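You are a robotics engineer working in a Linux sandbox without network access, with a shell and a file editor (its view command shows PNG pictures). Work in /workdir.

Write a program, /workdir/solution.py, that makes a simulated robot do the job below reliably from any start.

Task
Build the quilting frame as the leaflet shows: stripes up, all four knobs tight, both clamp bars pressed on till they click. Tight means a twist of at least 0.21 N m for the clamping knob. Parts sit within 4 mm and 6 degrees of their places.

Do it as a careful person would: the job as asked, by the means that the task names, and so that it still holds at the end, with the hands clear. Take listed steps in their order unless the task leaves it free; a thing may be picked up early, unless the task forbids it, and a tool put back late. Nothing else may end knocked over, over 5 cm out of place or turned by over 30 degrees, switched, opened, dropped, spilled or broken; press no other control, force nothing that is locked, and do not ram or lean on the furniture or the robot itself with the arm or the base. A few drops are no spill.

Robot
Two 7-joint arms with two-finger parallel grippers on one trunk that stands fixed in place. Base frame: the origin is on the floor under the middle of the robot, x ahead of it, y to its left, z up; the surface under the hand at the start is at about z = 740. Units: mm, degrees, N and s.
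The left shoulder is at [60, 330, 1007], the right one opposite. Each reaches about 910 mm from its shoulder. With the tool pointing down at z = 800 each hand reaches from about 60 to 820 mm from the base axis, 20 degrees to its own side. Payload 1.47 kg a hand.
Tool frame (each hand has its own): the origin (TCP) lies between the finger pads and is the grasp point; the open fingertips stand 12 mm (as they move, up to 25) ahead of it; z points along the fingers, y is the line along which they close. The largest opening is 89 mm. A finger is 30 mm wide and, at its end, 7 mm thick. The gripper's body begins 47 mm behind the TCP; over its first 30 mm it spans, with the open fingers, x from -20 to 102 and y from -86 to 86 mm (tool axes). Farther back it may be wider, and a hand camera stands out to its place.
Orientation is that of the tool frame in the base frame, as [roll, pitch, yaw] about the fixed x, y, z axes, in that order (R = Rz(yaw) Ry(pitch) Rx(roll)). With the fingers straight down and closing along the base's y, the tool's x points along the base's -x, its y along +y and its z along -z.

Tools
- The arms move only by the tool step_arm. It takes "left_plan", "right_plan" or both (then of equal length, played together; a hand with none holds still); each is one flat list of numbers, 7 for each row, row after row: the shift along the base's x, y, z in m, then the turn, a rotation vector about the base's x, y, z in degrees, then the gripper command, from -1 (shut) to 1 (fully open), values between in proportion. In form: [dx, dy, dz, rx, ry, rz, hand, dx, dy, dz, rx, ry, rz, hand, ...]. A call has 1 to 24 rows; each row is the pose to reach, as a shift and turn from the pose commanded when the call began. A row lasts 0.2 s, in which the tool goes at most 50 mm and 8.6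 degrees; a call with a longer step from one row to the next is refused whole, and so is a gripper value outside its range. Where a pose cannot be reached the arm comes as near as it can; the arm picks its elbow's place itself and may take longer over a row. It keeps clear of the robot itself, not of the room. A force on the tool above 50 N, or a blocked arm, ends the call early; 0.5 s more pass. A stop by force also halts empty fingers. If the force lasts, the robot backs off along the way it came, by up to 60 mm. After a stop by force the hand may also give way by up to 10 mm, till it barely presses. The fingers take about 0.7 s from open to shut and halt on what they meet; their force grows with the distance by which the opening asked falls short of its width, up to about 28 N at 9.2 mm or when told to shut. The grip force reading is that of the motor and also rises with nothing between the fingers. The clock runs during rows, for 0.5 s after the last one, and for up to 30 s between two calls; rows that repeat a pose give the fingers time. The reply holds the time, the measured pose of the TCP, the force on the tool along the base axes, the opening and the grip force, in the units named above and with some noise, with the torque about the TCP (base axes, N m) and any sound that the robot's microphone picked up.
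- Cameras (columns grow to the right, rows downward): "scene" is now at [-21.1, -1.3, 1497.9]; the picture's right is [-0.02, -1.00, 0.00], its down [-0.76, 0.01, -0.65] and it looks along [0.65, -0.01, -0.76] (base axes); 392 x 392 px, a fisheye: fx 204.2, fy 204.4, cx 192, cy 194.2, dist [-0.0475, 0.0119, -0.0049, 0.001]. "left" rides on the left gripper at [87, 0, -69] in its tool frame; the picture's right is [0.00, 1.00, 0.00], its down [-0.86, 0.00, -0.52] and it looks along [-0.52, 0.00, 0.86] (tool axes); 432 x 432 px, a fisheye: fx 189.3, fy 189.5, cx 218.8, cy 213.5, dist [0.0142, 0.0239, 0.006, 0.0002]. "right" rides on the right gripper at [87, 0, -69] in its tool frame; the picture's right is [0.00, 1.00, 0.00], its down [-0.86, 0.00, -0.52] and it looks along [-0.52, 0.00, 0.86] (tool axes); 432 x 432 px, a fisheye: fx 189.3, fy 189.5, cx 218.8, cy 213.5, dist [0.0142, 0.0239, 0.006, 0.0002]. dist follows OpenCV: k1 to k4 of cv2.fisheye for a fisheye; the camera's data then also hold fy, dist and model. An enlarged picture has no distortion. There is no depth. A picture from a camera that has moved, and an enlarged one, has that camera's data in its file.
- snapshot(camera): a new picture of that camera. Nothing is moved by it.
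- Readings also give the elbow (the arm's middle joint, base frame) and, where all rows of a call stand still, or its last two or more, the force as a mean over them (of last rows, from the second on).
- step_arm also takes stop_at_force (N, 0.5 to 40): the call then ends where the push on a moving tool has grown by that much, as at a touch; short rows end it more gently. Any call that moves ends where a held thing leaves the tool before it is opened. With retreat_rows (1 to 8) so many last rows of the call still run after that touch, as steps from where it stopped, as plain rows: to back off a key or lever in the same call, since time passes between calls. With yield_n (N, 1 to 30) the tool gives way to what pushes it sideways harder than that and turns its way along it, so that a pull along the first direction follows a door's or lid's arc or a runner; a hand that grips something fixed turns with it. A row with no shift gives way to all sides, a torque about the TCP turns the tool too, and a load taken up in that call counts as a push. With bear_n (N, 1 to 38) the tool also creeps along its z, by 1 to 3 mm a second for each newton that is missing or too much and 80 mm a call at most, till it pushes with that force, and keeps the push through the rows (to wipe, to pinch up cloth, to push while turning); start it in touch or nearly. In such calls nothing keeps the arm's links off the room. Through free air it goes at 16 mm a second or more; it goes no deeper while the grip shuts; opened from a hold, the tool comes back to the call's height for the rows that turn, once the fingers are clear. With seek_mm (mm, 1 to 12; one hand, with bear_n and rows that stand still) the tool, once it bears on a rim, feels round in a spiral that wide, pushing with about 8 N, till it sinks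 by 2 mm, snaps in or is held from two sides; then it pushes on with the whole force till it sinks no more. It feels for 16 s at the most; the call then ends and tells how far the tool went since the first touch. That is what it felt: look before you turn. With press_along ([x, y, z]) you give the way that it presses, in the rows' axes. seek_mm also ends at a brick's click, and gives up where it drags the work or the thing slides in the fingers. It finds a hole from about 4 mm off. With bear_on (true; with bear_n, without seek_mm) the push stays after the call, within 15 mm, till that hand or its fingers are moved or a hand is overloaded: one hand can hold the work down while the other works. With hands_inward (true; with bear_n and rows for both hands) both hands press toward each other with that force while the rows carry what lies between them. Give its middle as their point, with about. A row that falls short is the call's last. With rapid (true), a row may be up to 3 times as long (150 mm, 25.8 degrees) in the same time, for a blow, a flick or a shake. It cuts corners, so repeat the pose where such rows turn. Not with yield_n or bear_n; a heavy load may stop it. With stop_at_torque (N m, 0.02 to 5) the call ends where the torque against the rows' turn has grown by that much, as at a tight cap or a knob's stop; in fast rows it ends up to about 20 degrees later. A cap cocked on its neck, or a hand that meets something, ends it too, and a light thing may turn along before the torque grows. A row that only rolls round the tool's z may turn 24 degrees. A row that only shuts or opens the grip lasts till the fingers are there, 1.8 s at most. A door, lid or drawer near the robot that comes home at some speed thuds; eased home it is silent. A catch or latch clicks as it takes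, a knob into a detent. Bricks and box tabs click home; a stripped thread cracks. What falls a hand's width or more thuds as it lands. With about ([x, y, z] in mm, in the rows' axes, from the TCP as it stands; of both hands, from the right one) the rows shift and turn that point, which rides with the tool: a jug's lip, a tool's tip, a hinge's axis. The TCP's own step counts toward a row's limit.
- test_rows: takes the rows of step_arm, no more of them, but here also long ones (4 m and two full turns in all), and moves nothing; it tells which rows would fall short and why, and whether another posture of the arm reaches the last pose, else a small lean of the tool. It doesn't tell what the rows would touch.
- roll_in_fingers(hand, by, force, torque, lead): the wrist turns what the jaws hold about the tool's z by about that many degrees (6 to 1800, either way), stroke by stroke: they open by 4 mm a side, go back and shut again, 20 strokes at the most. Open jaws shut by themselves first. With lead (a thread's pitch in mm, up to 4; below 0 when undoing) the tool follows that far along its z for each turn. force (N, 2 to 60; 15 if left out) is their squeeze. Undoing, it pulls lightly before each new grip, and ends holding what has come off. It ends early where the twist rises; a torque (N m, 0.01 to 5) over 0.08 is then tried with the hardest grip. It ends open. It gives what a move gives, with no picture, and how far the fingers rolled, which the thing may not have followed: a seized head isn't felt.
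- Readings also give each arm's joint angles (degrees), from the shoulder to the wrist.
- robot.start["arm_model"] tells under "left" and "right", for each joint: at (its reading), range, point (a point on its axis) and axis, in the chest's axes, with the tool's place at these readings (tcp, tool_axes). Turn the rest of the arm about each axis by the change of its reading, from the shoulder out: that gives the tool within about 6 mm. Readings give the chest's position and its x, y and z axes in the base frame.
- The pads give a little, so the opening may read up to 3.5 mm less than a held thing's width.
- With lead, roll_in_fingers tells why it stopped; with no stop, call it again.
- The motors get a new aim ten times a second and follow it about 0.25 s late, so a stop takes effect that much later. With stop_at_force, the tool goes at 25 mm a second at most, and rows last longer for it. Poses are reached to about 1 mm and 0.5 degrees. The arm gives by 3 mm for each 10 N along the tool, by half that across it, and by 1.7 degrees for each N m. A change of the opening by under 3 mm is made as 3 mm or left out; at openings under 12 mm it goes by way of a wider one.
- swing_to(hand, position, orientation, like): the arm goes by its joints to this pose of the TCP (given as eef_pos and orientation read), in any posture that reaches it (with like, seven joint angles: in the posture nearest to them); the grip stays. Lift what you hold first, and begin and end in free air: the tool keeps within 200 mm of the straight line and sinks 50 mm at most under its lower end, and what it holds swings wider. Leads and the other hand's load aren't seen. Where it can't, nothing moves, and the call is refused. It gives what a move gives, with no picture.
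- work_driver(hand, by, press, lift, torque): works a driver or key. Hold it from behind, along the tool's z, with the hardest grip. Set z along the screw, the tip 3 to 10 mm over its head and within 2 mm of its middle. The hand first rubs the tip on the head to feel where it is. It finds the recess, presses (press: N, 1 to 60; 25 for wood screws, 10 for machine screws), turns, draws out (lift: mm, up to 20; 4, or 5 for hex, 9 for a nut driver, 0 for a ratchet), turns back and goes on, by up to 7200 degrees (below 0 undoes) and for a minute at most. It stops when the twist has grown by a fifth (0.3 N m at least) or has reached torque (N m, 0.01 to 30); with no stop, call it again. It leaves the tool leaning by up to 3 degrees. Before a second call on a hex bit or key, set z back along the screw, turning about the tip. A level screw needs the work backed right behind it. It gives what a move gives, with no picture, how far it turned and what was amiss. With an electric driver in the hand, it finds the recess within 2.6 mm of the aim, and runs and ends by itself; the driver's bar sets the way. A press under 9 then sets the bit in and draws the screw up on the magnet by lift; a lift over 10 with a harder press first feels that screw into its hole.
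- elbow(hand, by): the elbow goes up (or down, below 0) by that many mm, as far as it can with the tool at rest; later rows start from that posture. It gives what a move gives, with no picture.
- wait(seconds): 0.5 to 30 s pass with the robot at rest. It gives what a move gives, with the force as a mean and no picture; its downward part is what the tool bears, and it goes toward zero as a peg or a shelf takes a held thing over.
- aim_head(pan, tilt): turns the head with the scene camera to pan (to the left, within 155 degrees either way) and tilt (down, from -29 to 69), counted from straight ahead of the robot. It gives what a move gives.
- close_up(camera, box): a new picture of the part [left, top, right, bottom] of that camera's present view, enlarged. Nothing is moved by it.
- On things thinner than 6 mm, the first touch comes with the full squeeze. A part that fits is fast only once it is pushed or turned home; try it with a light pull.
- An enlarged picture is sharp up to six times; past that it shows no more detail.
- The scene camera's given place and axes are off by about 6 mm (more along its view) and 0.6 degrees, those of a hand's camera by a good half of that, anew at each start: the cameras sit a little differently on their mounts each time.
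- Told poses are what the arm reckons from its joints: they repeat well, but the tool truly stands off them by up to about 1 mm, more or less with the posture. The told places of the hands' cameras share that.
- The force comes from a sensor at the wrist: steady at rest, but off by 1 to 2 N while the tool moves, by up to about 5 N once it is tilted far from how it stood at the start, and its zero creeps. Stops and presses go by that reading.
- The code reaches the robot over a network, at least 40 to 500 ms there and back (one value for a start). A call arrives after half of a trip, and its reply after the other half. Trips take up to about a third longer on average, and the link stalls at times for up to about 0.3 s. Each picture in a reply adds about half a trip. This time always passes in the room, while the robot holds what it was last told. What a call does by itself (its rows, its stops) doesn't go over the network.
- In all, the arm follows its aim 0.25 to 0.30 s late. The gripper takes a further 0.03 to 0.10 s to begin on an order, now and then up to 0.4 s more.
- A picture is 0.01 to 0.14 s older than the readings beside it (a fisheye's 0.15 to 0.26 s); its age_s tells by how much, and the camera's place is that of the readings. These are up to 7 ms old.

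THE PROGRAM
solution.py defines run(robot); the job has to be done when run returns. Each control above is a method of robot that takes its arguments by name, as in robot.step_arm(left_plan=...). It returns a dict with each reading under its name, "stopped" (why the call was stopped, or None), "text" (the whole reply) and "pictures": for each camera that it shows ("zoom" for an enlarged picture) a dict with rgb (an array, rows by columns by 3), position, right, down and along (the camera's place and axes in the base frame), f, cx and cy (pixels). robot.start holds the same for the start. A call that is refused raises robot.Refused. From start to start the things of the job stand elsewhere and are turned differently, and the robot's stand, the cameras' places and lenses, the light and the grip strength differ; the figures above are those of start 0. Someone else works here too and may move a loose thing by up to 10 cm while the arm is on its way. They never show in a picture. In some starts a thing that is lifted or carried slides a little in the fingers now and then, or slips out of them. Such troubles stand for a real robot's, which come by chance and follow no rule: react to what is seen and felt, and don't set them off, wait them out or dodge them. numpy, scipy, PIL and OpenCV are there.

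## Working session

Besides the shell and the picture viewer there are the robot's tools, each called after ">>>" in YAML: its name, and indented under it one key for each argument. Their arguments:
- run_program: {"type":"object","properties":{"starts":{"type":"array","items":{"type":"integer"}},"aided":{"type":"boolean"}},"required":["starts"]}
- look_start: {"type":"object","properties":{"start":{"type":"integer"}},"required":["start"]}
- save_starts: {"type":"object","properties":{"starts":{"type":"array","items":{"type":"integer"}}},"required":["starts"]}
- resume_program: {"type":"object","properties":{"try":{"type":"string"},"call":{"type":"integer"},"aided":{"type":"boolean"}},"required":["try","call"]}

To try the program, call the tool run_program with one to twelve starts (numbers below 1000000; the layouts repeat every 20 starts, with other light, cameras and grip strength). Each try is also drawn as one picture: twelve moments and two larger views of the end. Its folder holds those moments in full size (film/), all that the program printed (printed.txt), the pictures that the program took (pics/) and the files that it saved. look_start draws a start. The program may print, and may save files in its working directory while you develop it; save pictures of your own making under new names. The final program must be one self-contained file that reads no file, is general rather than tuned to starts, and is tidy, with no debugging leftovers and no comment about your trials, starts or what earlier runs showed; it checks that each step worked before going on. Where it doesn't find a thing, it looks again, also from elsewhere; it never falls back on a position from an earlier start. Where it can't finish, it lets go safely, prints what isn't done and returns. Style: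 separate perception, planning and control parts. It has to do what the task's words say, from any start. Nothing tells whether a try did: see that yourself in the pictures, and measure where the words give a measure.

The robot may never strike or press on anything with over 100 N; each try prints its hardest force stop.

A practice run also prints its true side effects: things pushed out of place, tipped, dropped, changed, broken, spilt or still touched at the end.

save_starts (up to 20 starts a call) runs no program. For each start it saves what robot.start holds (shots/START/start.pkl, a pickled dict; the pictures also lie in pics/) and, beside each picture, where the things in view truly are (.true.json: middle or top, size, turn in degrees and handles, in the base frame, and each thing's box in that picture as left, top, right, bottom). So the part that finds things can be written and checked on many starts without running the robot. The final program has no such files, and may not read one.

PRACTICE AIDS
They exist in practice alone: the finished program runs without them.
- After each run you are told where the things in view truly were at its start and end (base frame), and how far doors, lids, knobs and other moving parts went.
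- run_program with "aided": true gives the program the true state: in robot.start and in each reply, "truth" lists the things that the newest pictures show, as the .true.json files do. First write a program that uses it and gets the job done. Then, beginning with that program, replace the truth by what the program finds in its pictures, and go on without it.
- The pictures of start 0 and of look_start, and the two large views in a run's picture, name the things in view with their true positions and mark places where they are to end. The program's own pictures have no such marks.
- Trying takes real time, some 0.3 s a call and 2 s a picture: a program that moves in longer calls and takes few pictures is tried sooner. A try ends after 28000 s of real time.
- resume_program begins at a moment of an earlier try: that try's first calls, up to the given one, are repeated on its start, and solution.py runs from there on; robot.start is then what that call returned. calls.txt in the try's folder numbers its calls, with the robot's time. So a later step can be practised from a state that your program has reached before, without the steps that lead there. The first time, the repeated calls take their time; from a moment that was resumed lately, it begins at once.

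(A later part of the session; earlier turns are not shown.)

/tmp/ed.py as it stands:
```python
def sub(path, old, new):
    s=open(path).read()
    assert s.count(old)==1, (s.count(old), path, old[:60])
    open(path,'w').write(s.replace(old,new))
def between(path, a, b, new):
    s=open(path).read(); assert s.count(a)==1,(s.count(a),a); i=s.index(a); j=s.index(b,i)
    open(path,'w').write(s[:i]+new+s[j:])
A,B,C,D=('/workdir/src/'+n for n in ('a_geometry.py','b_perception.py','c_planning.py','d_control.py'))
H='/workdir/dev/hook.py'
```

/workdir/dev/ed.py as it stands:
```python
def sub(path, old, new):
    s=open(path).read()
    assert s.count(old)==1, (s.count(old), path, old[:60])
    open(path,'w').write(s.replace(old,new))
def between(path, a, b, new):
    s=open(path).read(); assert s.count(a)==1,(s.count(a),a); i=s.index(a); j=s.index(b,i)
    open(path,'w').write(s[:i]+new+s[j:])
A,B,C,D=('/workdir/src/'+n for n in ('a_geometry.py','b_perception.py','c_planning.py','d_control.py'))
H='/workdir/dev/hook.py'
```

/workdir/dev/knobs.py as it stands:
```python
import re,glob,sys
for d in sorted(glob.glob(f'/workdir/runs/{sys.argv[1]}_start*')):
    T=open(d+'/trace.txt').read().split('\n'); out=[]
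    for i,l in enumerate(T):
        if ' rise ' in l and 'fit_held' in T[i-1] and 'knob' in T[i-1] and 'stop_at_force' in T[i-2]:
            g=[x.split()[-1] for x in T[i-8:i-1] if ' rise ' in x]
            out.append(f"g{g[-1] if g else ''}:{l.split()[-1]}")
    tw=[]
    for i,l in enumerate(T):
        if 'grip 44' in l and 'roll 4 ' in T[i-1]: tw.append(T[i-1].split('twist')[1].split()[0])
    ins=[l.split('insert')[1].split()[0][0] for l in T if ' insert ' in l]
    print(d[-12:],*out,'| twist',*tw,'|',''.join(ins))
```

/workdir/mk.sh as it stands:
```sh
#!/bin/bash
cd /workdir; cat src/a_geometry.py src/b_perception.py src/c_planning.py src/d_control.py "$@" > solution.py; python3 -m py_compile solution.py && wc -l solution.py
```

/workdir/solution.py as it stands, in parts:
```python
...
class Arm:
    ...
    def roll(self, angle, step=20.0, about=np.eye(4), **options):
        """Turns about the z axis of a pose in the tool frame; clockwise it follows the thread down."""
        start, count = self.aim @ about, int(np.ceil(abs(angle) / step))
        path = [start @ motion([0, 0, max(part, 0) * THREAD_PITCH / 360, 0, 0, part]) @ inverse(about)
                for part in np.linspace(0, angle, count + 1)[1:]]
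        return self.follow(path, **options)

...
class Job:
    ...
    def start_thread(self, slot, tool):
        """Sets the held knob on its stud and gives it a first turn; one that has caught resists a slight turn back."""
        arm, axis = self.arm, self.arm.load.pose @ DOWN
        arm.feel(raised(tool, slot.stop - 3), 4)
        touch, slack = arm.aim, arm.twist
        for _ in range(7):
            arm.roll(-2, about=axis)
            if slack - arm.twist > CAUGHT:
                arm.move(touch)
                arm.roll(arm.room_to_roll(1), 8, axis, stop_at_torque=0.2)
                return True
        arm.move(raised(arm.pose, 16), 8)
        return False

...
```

>>> run_program:
  starts: [201,205,209,212,213,214,216,217]

```text
start 201: the program ran to its end; ended at 1331 s after 832 calls; force stops 0; side effects: none; picture: runs/033_start201/film.png
truly, at the start (base frame, mm): frame base middle [437.0, -65.0, 759.0], turned 87.0 degrees; frame leg middle [484.0, 104.0, 802.0], turned -91.0 degrees; frame leg middle [477.0, -276.0, 802.0], turned -91.0 degrees; frame leg middle [409.0, 105.0, 802.0], turned -91.0 degrees; frame leg middle [402.0, -274.0, 802.0], turned -91.0 degrees; short rail middle [420.0, 165.0, 754.0], turned -1.0 degrees; striped long rail middle [382.0, 226.0, 754.0], turned -1.0 degrees; short rail middle [411.0, -335.0, 754.0], turned -1.0 degrees; striped long rail middle [370.0, -394.0, 754.0], turned -1.0 degrees; clamping knob middle [275.0, -210.0, 756.0], turned 72.0 degrees; clamping knob middle [345.0, -263.0, 756.0], turned 126.0 degrees; clamping knob middle [231.0, 48.0, 756.0], turned 28.0 degrees; clamping knob middle [221.0, -151.0, 756.0], turned 59.0 degrees; clamp bar middle [463.0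, 307.0, 763.0], turned -12.0 degrees; clamp bar middle [438.0, -490.0, 756.0], turned -24.0 degrees; bar rest middle [403.0, 291.0, 755.0], turned -91.0 degrees
truly, at the end (base frame, mm): frame base middle [438.0, -65.0, 759.0], turned 87.0 degrees; frame leg middle [515.0, 47.0, 808.0], turned -95.0 degrees; frame leg middle [504.0, -183.0, 808.0], turned -94.0 degrees; frame leg middle [371.0, 53.0, 808.0], turned -95.0 degrees; frame leg middle [360.0, -176.0, 808.0], turned -94.0 degrees; short rail middle [442.0, 49.0, 835.0], turned -3.0 degrees; striped long rail middle [365.0, -61.0, 847.0], turned -93.0 degrees; short rail middle [431.0, -180.0, 835.0], turned -3.0 degrees; striped long rail middle [509.0, -68.0, 847.0], turned 87.0 degrees; clamping knob middle [360.0, -176.0, 861.0], turned -112.0 degrees; clamping knob middle [504.0, -183.0, 861.0], turned -30.0 degrees; clamping knob middle [371.0, 53.0, 861.0], turned 161.0 degrees; clamping knob middle [515.0, 47.0, 861.0], turned -144.0 degrees; clamp bar middle [365.0, -61.0, 855.0], turned -93.0 degrees; clamp bar middle [509.0, -68.0, 855.0], turned 87.0 degrees; bar rest middle [389.0, -459.0, 755.0], turned -91.0 degrees
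#832 The quilting frame is built.

start 205: the program ran to its end; ended at 1208 s after 833 calls; force stops 0; side effects: none; picture: runs/033_start205/film.png
truly, at the start (base frame, mm): frame base middle [518.0, -37.0, 759.0], turned -89.0 degrees; frame leg middle [576.0, 153.0, 802.0], turned -89.0 degrees; frame leg middle [580.0, -227.0, 802.0], turned -89.0 degrees; frame leg middle [501.0, 152.0, 802.0], turned -89.0 degrees; frame leg middle [505.0, -228.0, 802.0], turned -89.0 degrees; short rail middle [566.0, 221.0, 754.0], turned 175.0 degrees; striped long rail middle [470.0, 272.0, 754.0], turned 1.0 degrees; short rail middle [516.0, -287.0, 754.0], turned 1.0 degrees; striped long rail middle [542.0, -336.0, 754.0], turned -177.0 degrees; clamping knob middle [307.0, -117.0, 753.0], turned -69.0 degrees; clamping knob middle [376.0, -47.0, 756.0], turned 151.0 degrees; clamping knob middle [322.0, -51.0, 756.0], turned -90.0 degrees; clamping knob middle [334.0, -229.0, 756.0], turned -169.0 degrees; clamp bar middle [489.0, 370.0, 756.0], turned 161.0 degrees; clamp bar middle [501.0, -458.0, 751.0], turned 177.0 degrees; bar rest middle [489.0, 337.0, 755.0], turned -89.0 degrees
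truly, at the end (base frame, mm): frame base middle [519.0, -37.0, 759.0], turned -89.0 degrees; frame leg middle [590.0, 79.0, 808.0], turned -90.0 degrees; frame leg middle [592.0, -151.0, 808.0], turned -91.0 degrees; frame leg middle [446.0, 78.0, 808.0], turned -91.0 degrees; frame leg middle [448.0, -152.0, 808.0], turned -90.0 degrees; short rail middle [518.0, 78.0, 835.0], turned -179.0 degrees; striped long rail middle [448.0, -38.0, 847.0], turned -89.0 degrees; short rail middle [521.0, -152.0, 835.0], turned 0.0 degrees; striped long rail middle [591.0, -35.0, 847.0], turned -90.0 degrees; clamping knob middle [448.0, -152.0, 861.0], turned 85.0 degrees; clamping knob middle [590.0, 79.0, 861.0], turned 41.0 degrees; clamping knob middle [446.0, 78.0, 861.0], turned 53.0 degrees; clamping knob middle [592.0, -151.0, 861.0], turned -44.0 degrees; clamp bar middle [448.0, -38.0, 855.0], turned 91.0 degrees; clamp bar middle [591.0, -35.0, 855.0], turned 90.0 degrees; bar rest middle [489.0, 337.0, 755.0], turned -89.0 degrees
#833 The quilting frame is built.

start 209: the program ran to its end; ended at 1283 s after 789 calls; force stops 0; side effects: none; picture: runs/033_start209/film.png
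truly, at the start (base frame, mm): frame base middle [516.0, -103.0, 759.0], turned -92.0 degrees; frame leg middle [581.0, 85.0, 802.0], turned -92.0 degrees; frame leg middle [571.0, -294.0, 802.0], turned -92.0 degrees; frame leg middle [506.0, 87.0, 802.0], turned -92.0 degrees; frame leg middle [496.0, -292.0, 802.0], turned -92.0 degrees; short rail middle [518.0, 147.0, 754.0], turned -2.0 degrees; striped long rail middle [480.0, 208.0, 754.0], turned -2.0 degrees; short rail middle [504.0, -353.0, 754.0], turned -2.0 degrees; striped long rail middle [463.0, -412.0, 754.0], turned -2.0 degrees; clamping knob middle [325.0, -6.0, 756.0], turned 43.0 degrees; clamping knob middle [330.0, 90.0, 756.0], turned -14.0 degrees; clamping knob middle [414.0, -304.0, 756.0], turned 133.0 degrees; clamping knob middle [324.0, -207.0, 756.0], turned 31.0 degrees; clamp bar middle [537.0, 327.0, 750.0], turned 16.0 degrees; clamp bar middle [459.0, -543.0, 748.0], turned -164.0 degrees; bar rest middle [502.0, 273.0, 755.0], turned -92.0 degrees
truly, at the end (base frame, mm): frame base middle [516.0, -103.0, 759.0], turned -92.0 degrees; frame leg middle [592.0, 10.0, 808.0], turned -93.0 degrees; frame leg middle [585.0, -220.0, 808.0], turned -93.0 degrees; frame leg middle [448.0, 14.0, 808.0], turned -93.0 degrees; frame leg middle [441.0, -216.0, 808.0], turned -93.0 degrees; short rail middle [519.0, 11.0, 835.0], turned -2.0 degrees; striped long rail middle [444.0, -100.0, 847.0], turned -91.0 degrees; short rail middle [513.0, -218.0, 835.0], turned -2.0 degrees; striped long rail middle [588.0, -105.0, 847.0], turned 88.0 degrees; clamping knob middle [448.0, 14.0, 861.0], turned 167.0 degrees; clamping knob middle [592.0, 10.0, 861.0], turned 125.0 degrees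; clamping knob middle [585.0, -220.0, 861.0], turned 159.0 degrees; clamping knob middle [441.0, -216.0, 861.0], turned 140.0 degrees; clamp bar middle [444.0, -100.0, 855.0], turned -91.0 degrees; clamp bar middle [588.0, -105.0, 855.0], turned 88.0 degrees; bar rest middle [481.0, -477.0, 755.0], turned -92.0 degrees
#789 The quilting frame is built.

start 212: the program ran to its end; ended at 1260 s after 822 calls; force stops 0; side effects: none; picture: runs/033_start212/film.png
truly, at the start (base frame, mm): frame base middle [505.0, -19.0, 759.0], turned -89.0 degrees; frame leg middle [563.0, 172.0, 802.0], turned -89.0 degrees; frame leg middle [567.0, -208.0, 802.0], turned -89.0 degrees; frame leg middle [488.0, 171.0, 802.0], turned -89.0 degrees; frame leg middle [492.0, -209.0, 802.0], turned -89.0 degrees; short rail middle [497.0, 231.0, 754.0], turned 1.0 degrees; striped long rail middle [457.0, 291.0, 754.0], turned 1.0 degrees; short rail middle [502.0, -269.0, 754.0], turned 1.0 degrees; striped long rail middle [463.0, -329.0, 754.0], turned 1.0 degrees; clamping knob middle [350.0, 146.0, 756.0], turned -110.0 degrees; clamping knob middle [327.0, -114.0, 756.0], turned -21.0 degrees; clamping knob middle [369.0, 197.0, 756.0], turned 167.0 degrees; clamping knob middle [318.0, -285.0, 756.0], turned 178.0 degrees; clamp bar middle [422.0, 360.0, 764.0], turned -18.0 degrees; clamp bar middle [552.0, -392.0, 764.0], turned -13.0 degrees; bar rest middle [476.0, 356.0, 755.0], turned -89.0 degrees
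truly, at the end (base frame, mm): frame base middle [505.0, -18.0, 759.0], turned -89.0 degrees; frame leg middle [576.0, 97.0, 808.0], turned -91.0 degrees; frame leg middle [578.0, -133.0, 808.0], turned -91.0 degrees; frame leg middle [432.0, 96.0, 808.0], turned -90.0 degrees; frame leg middle [434.0, -134.0, 808.0], turned -91.0 degrees; short rail middle [504.0, 97.0, 835.0], turned 1.0 degrees; striped long rail middle [433.0, -20.0, 847.0], turned -89.0 degrees; short rail middle [506.0, -133.0, 835.0], turned 1.0 degrees; striped long rail middle [577.0, -17.0, 847.0], turned 91.0 degrees; clamping knob middle [432.0, 96.0, 861.0], turned -26.0 degrees; clamping knob middle [434.0, -134.0, 861.0], turned 74.0 degrees; clamping knob middle [576.0, 97.0, 861.0], turned -69.0 degrees; clamping knob middle [578.0, -133.0, 861.0], turned -41.0 degrees; clamp bar middle [433.0, -20.0, 855.0], turned -89.0 degrees; clamp bar middle [577.0, -17.0, 855.0], turned 91.0 degrees; bar rest middle [476.0, 356.0, 755.0], turned -89.0 degrees
#597 Setback: a knob is not where it was.
#822 The quilting frame is built.

start 213: the program ran to its end; ended at 1204 s after 820 calls; force stops 0; side effects: none; picture: runs/033_start213/film.png
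truly, at the start (base frame, mm): frame base middle [423.0, -163.0, 759.0], turned -89.0 degrees; frame leg middle [480.0, 28.0, 802.0], turned -89.0 degrees; frame leg middle [486.0, -352.0, 802.0], turned -89.0 degrees; frame leg middle [405.0, 27.0, 802.0], turned -89.0 degrees; frame leg middle [411.0, -353.0, 802.0], turned -89.0 degrees; short rail middle [456.0, 95.0, 754.0], turned -5.0 degrees; striped long rail middle [262.0, 183.0, 754.0], turned 91.0 degrees; short rail middle [315.0, -415.0, 754.0], turned -5.0 degrees; striped long rail middle [383.0, -473.0, 754.0], turned 1.0 degrees; clamping knob middle [299.0, -208.0, 756.0], turned -7.0 degrees; clamping knob middle [211.0, -21.0, 753.0], turned -93.0 degrees; clamping knob middle [214.0, -274.0, 753.0], turned -87.0 degrees; clamping knob middle [266.0, -131.0, 756.0], turned 86.0 degrees; clamp bar middle [500.0, 225.0, 758.0], turned -174.0 degrees; clamp bar middle [478.0, -577.0, 754.0], turned -135.0 degrees; bar rest middle [392.0, 212.0, 755.0], turned -89.0 degrees
truly, at the end (base frame, mm): frame base middle [424.0, -162.0, 759.0], turned -90.0 degrees; frame leg middle [495.0, -47.0, 808.0], turned -91.0 degrees; frame leg middle [497.0, -277.0, 808.0], turned -91.0 degrees; frame leg middle [351.0, -48.0, 808.0], turned -90.0 degrees; frame leg middle [353.0, -278.0, 808.0], turned -91.0 degrees; short rail middle [423.0, -48.0, 835.0], turned 1.0 degrees; striped long rail middle [352.0, -164.0, 847.0], turned 91.0 degrees; short rail middle [425.0, -278.0, 835.0], turned 1.0 degrees; striped long rail middle [496.0, -162.0, 847.0], turned 90.0 degrees; clamping knob middle [495.0, -47.0, 861.0], turned 12.0 degrees; clamping knob middle [351.0, -48.0, 861.0], turned 85.0 degrees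; clamping knob middle [497.0, -277.0, 861.0], turned 79.0 degrees; clamping knob middle [353.0, -278.0, 861.0], turned 42.0 degrees; clamp bar middle [352.0, -164.0, 855.0], turned 91.0 degrees; clamp bar middle [496.0, -162.0, 855.0], turned -90.0 degrees; bar rest middle [404.0, -538.0, 755.0], turned -89.0 degrees
#820 The quilting frame is built.

start 214: the program ran to its end; ended at 1367 s after 850 calls; force stops 0; side effects: none; picture: runs/033_start214/film.png
truly, at the start (base frame, mm): frame base middle [418.0, -52.0, 759.0], turned -90.0 degrees; frame leg middle [478.0, 138.0, 802.0], turned -90.0 degrees; frame leg middle [478.0, -242.0, 802.0], turned -90.0 degrees; frame leg middle [403.0, 138.0, 802.0], turned -90.0 degrees; frame leg middle [403.0, -242.0, 802.0], turned -90.0 degrees; short rail middle [413.0, 198.0, 754.0], turned 0.0 degrees; striped long rail middle [373.0, 258.0, 754.0], turned 0.0 degrees; short rail middle [413.0, -302.0, 754.0], turned 0.0 degrees; striped long rail middle [374.0, -362.0, 754.0], turned 0.0 degrees; clamping knob middle [243.0, -24.0, 756.0], turned -166.0 degrees; clamping knob middle [233.0, 200.0, 756.0], turned -102.0 degrees; clamping knob middle [254.0, 60.0, 756.0], turned 137.0 degrees; clamping knob middle [249.0, -219.0, 756.0], turned -45.0 degrees; clamp bar middle [452.0, 368.0, 756.0], turned 81.0 degrees; clamp bar middle [373.0, -452.0, 757.0], turned -38.0 degrees; red project board middle [373.0, -52.0, 744.0], turned -90.0 degrees
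truly, at the end (base frame, mm): frame base middle [419.0, -53.0, 759.0], turned -90.0 degrees; frame leg middle [491.0, 62.0, 808.0], turned -92.0 degrees; frame leg middle [491.0, -168.0, 808.0], turned -92.0 degrees; frame leg middle [347.0, 62.0, 808.0], turned -91.0 degrees; frame leg middle [347.0, -168.0, 808.0], turned -91.0 degrees; short rail middle [418.0, 62.0, 835.0], turned -1.0 degrees; striped long rail middle [490.0, -52.0, 847.0], turned -90.0 degrees; short rail middle [418.0, -168.0, 835.0], turned -1.0 degrees; striped long rail middle [346.0, -52.0, 847.0], turned 90.0 degrees; clamping knob middle [491.0, -168.0, 861.0], turned -84.0 degrees; clamping knob middle [491.0, 62.0, 861.0], turned 19.0 degrees; clamping knob middle [347.0, 62.0, 861.0], turned -25.0 degrees; clamping knob middle [347.0, -168.0, 861.0], turned 172.0 degrees; clamp bar middle [490.0, -52.0, 855.0], turned -90.0 degrees; clamp bar middle [346.0, -52.0, 855.0], turned 90.0 degrees; bar rest middle [394.0, 322.0, 755.0], turned -90.0 degrees
#443 Setback: a knob is not where it was.
#850 The quilting frame is built.

start 216: the program ran to its end; ended at 1404 s after 843 calls; force stops 0; side effects: none; picture: runs/033_start216/film.png
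truly, at the start (base frame, mm): frame base middle [558.0, -169.0, 759.0], turned -88.0 degrees; frame leg middle [612.0, 23.0, 802.0], turned -88.0 degrees; frame leg middle [624.0, -357.0, 802.0], turned -88.0 degrees; frame leg middle [537.0, 20.0, 802.0], turned -88.0 degrees; frame leg middle [550.0, -360.0, 802.0], turned -88.0 degrees; short rail middle [545.0, 81.0, 754.0], turned 2.0 degrees; striped long rail middle [503.0, 139.0, 754.0], turned 2.0 degrees; short rail middle [561.0, -419.0, 754.0], turned 2.0 degrees; striped long rail middle [523.0, -480.0, 754.0], turned 2.0 degrees; clamping knob middle [495.0, 31.0, 756.0], turned -61.0 degrees; clamping knob middle [367.0, -203.0, 756.0], turned -92.0 degrees; clamping knob middle [485.0, -375.0, 756.0], turned -92.0 degrees; clamping knob middle [372.0, -112.0, 756.0], turned 103.0 degrees; clamp bar middle [553.0, 257.0, 750.0], turned -174.0 degrees; clamp bar middle [546.0, -545.0, 764.0], turned 2.0 degrees; red project board middle [513.0, -171.0, 744.0], turned -88.0 degrees
truly, at the end (base frame, mm): frame base middle [559.0, -167.0, 759.0], turned -88.0 degrees; frame leg middle [628.0, -49.0, 808.0], turned -90.0 degrees; frame leg middle [634.0, -280.0, 808.0], turned -90.0 degrees; frame leg middle [484.0, -54.0, 808.0], turned -90.0 degrees; frame leg middle [490.0, -284.0, 808.0], turned -88.0 degrees; short rail middle [556.0, -52.0, 835.0], turned 2.0 degrees; striped long rail middle [487.0, -169.0, 847.0], turned 91.0 degrees; short rail middle [562.0, -282.0, 835.0], turned 2.0 degrees; striped long rail middle [631.0, -165.0, 847.0], turned 92.0 degrees; clamping knob middle [628.0, -49.0, 861.0], turned 42.0 degrees; clamping knob middle [490.0, -284.0, 861.0], turned -2.0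 degrees; clamping knob middle [634.0, -280.0, 861.0], turned 86.0 degrees; clamping knob middle [484.0, -54.0, 861.0], turned -167.0 degrees; clamp bar middle [631.0, -165.0, 855.0], turned 92.0 degrees; clamp bar middle [487.0, -169.0, 855.0], turned 91.0 degrees; bar rest middle [546.0, -545.0, 755.0], turned -88.0 degrees
#843 The quilting frame is built.

start 217: the program ran to its end; ended at 1115 s after 756 calls; force stops 0; side effects: none; picture: runs/033_start217/film.png
truly, at the start (base frame, mm): frame base middle [563.0, -80.0, 759.0], turned -91.0 degrees; frame leg middle [625.0, 110.0, 802.0], turned -91.0 degrees; frame leg middle [621.0, -270.0, 802.0], turned -91.0 degrees; frame leg middle [550.0, 110.0, 802.0], turned -91.0 degrees; frame leg middle [546.0, -270.0, 802.0], turned -91.0 degrees; short rail middle [500.0, 171.0, 754.0], turned -6.0 degrees; striped long rail middle [521.0, 231.0, 754.0], turned -1.0 degrees; short rail middle [555.0, -330.0, 754.0], turned -1.0 degrees; striped long rail middle [603.0, -511.0, 746.0], turned 2.0 degrees; clamping knob middle [407.0, -274.0, 756.0], turned 56.0 degrees; clamping knob middle [376.0, -157.0, 756.0], turned 83.0 degrees; clamping knob middle [473.0, -270.0, 756.0], turned -172.0 degrees; clamping knob middle [411.0, -334.0, 756.0], turned 27.0 degrees; clamp bar middle [475.0, 348.0, 756.0], turned 127.0 degrees; clamp bar middle [547.0, -396.0, 758.0], turned 10.0 degrees; red project board middle [518.0, -79.0, 744.0], turned -91.0 degrees
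truly, at the end (base frame, mm): frame base middle [564.0, -80.0, 759.0], turned -91.0 degrees; frame leg middle [637.0, 35.0, 808.0], turned -92.0 degrees; frame leg middle [635.0, -195.0, 808.0], turned -92.0 degrees; frame leg middle [493.0, 36.0, 808.0], turned -92.0 degrees; frame leg middle [491.0, -194.0, 808.0], turned -92.0 degrees; short rail middle [565.0, 35.0, 835.0], turned 0.0 degrees; striped long rail middle [492.0, -80.0, 847.0], turned -91.0 degrees; short rail middle [563.0, -195.0, 835.0], turned -1.0 degrees; striped long rail middle [636.0, -81.0, 847.0], turned 90.0 degrees; clamping knob middle [637.0, 35.0, 861.0], turned -170.0 degrees; clamping knob middle [493.0, 36.0, 861.0], turned -162.0 degrees; clamping knob middle [635.0, -195.0, 861.0], turned 49.0 degrees; clamping knob middle [491.0, -194.0, 861.0], turned 158.0 degrees; clamp bar middle [492.0, -80.0, 855.0], turned 89.0 degrees; clamp bar middle [636.0, -81.0, 855.0], turned 90.0 degrees; bar rest middle [534.0, -454.0, 755.0], turned -91.0 degrees
#756 The quilting frame is built.
```

```bash
cd /workdir; for s in 201 205 209 212 213 214 216 217; do echo "== $s"; grep -E "knobtouch|roll -2 |insert (True|False)" runs/033_start$s/trace.txt | awk '/knobtouch/{printf "%s rise %s slack %s j7 %s: ", substr($4,1,1), $6, $8, $10; w=1} /roll -2 /{if(w)printf "%s ", $6} /insert/{if(w)printf "-> %s\n", $4; w=0}'; done; python3 dev/knobs.py 033
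```

```text
== 201
T rise 7.6 slack -0.00 j7 94.6: -0.02 -0.02 -0.31 -> True
T rise 7.3 slack 0.00 j7 147.5: -0.01 -0.02 -0.27 -> True
T rise 7.2 slack -0.01 j7 -136.4: -0.03 -0.02 -0.21 -> True
T rise 7.6 slack 0.00 j7 142.6: -0.02 -0.03 -0.29 -> True
== 205
T rise 7.5 slack 0.01 j7 -139.3: -0.02 -0.02 -0.33 -> True
T rise 7.6 slack 0.01 j7 140.0: -0.01 0.00 -0.16 -> True
T rise 7.6 slack 0.02 j7 138.1: -0.01 0.00 -0.06 -0.39 -> True
T rise 7.3 slack 0.01 j7 -131.5: -0.01 -0.02 -0.44 -> True
== 209
T rise 7.3 slack 0.03 j7 140.9: 0.01 0.00 -0.21 -> True
T rise 7.4 slack -0.01 j7 -132.2: -0.03 -0.05 -0.27 -> True
T rise 7.4 slack -0.02 j7 -136.8: -0.04 -0.04 -0.30 -> True
T rise 7.6 slack 0.03 j7 148.0: 0.01 0.00 -0.19 -> True
== 212
T rise 7.3 slack 0.00 j7 134.2: -0.03 -0.03 -0.24 -> True
T rise 7.3 slack -0.03 j7 -131.4: -0.03 -0.05 -0.40 -> True
T rise 7.4 slack 0.00 j7 148.5: -0.02 -0.03 -0.40 -> True
T rise 9.8 slack -0.01 j7 -135.1: -0.01 -0.02 -0.02 -0.02 -0.01 -0.02 -0.02 -> False
T rise 7.4 slack -0.01 j7 -134.8: -0.04 -0.05 -0.28 -> True
== 213
T rise 7.4 slack 0.02 j7 -140.0: -0.01 -0.01 -0.27 -> True
T rise 7.5 slack 0.02 j7 -124.1: -0.01 -0.01 -0.31 -> True
T rise 7.5 slack 0.00 j7 134.3: -0.03 -0.02 -0.28 -> True
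T rise 7.5 slack 0.01 j7 -137.7: -0.02 -0.01 -0.28 -> True
== 214
T rise 7.2 slack -0.02 j7 127.4: -0.03 -0.03 -0.38 -> True
T rise 7.2 slack -0.02 j7 137.4: -0.05 -0.05 -0.39 -> True
T rise 8.8 slack 0.00 j7 -141.2: -0.01 0.01 0.01 0.02 0.01 0.02 0.02 -> False
T rise 7.0 slack 0.02 j7 -142.2: -0.02 -0.30 -> True
T rise 7.2 slack -0.00 j7 149.4: -0.01 -0.03 -0.39 -> True
== 216
T rise 7.3 slack -0.01 j7 -128.4: -0.03 -0.02 -0.06 -0.47 -> True
T rise 7.3 slack -0.01 j7 -142.7: -0.03 -0.03 -0.27 -> True
T rise 7.6 slack -0.01 j7 -135.5: -0.03 -0.03 -0.33 -> True
T rise 7.7 slack -0.00 j7 -140.2: -0.03 -0.03 -0.23 -> True
== 217
T rise 7.6 slack 0.00 j7 -132.1: -0.03 -0.02 -0.29 -> True
T rise 7.6 slack -0.01 j7 -143.5: -0.02 -0.02 -0.34 -> True
T rise 7.5 slack 0.00 j7 -135.7: -0.01 -0.03 -0.13 -> True
T rise 7.6 slack 0.00 j7 -126.8: -0.03 -0.02 -0.26 -> True
033_start201 | twist 0.43 0.51 0.41 0.56 | TTFFFTFTTTTTTTTTTT
033_start205 | twist 0.41 0.48 0.46 0.40 | TTTTTTTFTTTTTTT
033_start209 | twist 0.28 0.49 0.44 0.42 0.46 | TTTTTTTTTTTTTT
033_start212 | twist 0.39 0.45 0.44 0.37 | TTTTTTFTTTTTFTTT
033_start213 | twist 0.41 0.39 0.42 0.45 | TTFTTTTTFTTTTTTT
033_start214 | twist 0.25 0.37 0.46 0.43 0.43 | TTTFTTTTTTTFTTFTT
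033_start216 | twist 0.43 0.35 0.33 0.44 0.44 | TTTFTTTTTTTTTTT
033_start217 | twist 0.47 0.42 0.46 0.41 | TTTTTTTTTTTTTT
```

```bash
cd /workdir/dev; python3 - <<'E'
from ed import *
sub(D, '''        for _ in range(7):
            arm.roll(-2, about=axis)
''', '''        for _ in range(10):
            arm.roll(-1.5, about=axis)
''')
E
cd ..; rm -f solution_027.py.bak; rm -rf src_034; cp -r src src_034; ./mk.sh; awk 'length>120' solution.py; grep -n -i "debug\|hook\|truth\|pickle\|open(" solution.py; python3 -m pyflakes solution.py 2>&1 | head; grep -n "def start_thread" -A16 solution.py
```

```text
2090 solution.py
python3.13: No module named pyflakes
1970:    def start_thread(self, slot, tool):
1971-        """Sets the held knob on its stud and gives it a first turn; one that has caught resists a slight turn back."""
1972-        arm, axis = self.arm, self.arm.load.pose @ DOWN
1973-        arm.feel(raised(tool, slot.stop - 3), 4)
1974-        touch, slack = arm.aim, arm.twist
1975-        for _ in range(10):
1976-            arm.roll(-1.5, about=axis)
1977-            if slack - arm.twist > CAUGHT:
1978-                arm.move(touch)
1979-                arm.roll(arm.room_to_roll(1), 8, axis, stop_at_torque=0.2)
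1980-                return True
1981-        arm.move(raised(arm.pose, 16), 8)
1982-        return False
1983-
1984-    def gauge(self, slot, tool):
1985-        """Touches the held part down on the rail beside its guide, which tells how deep it sits in the fingers."""
1986-        arm, scene = self.arm, self.scene
```

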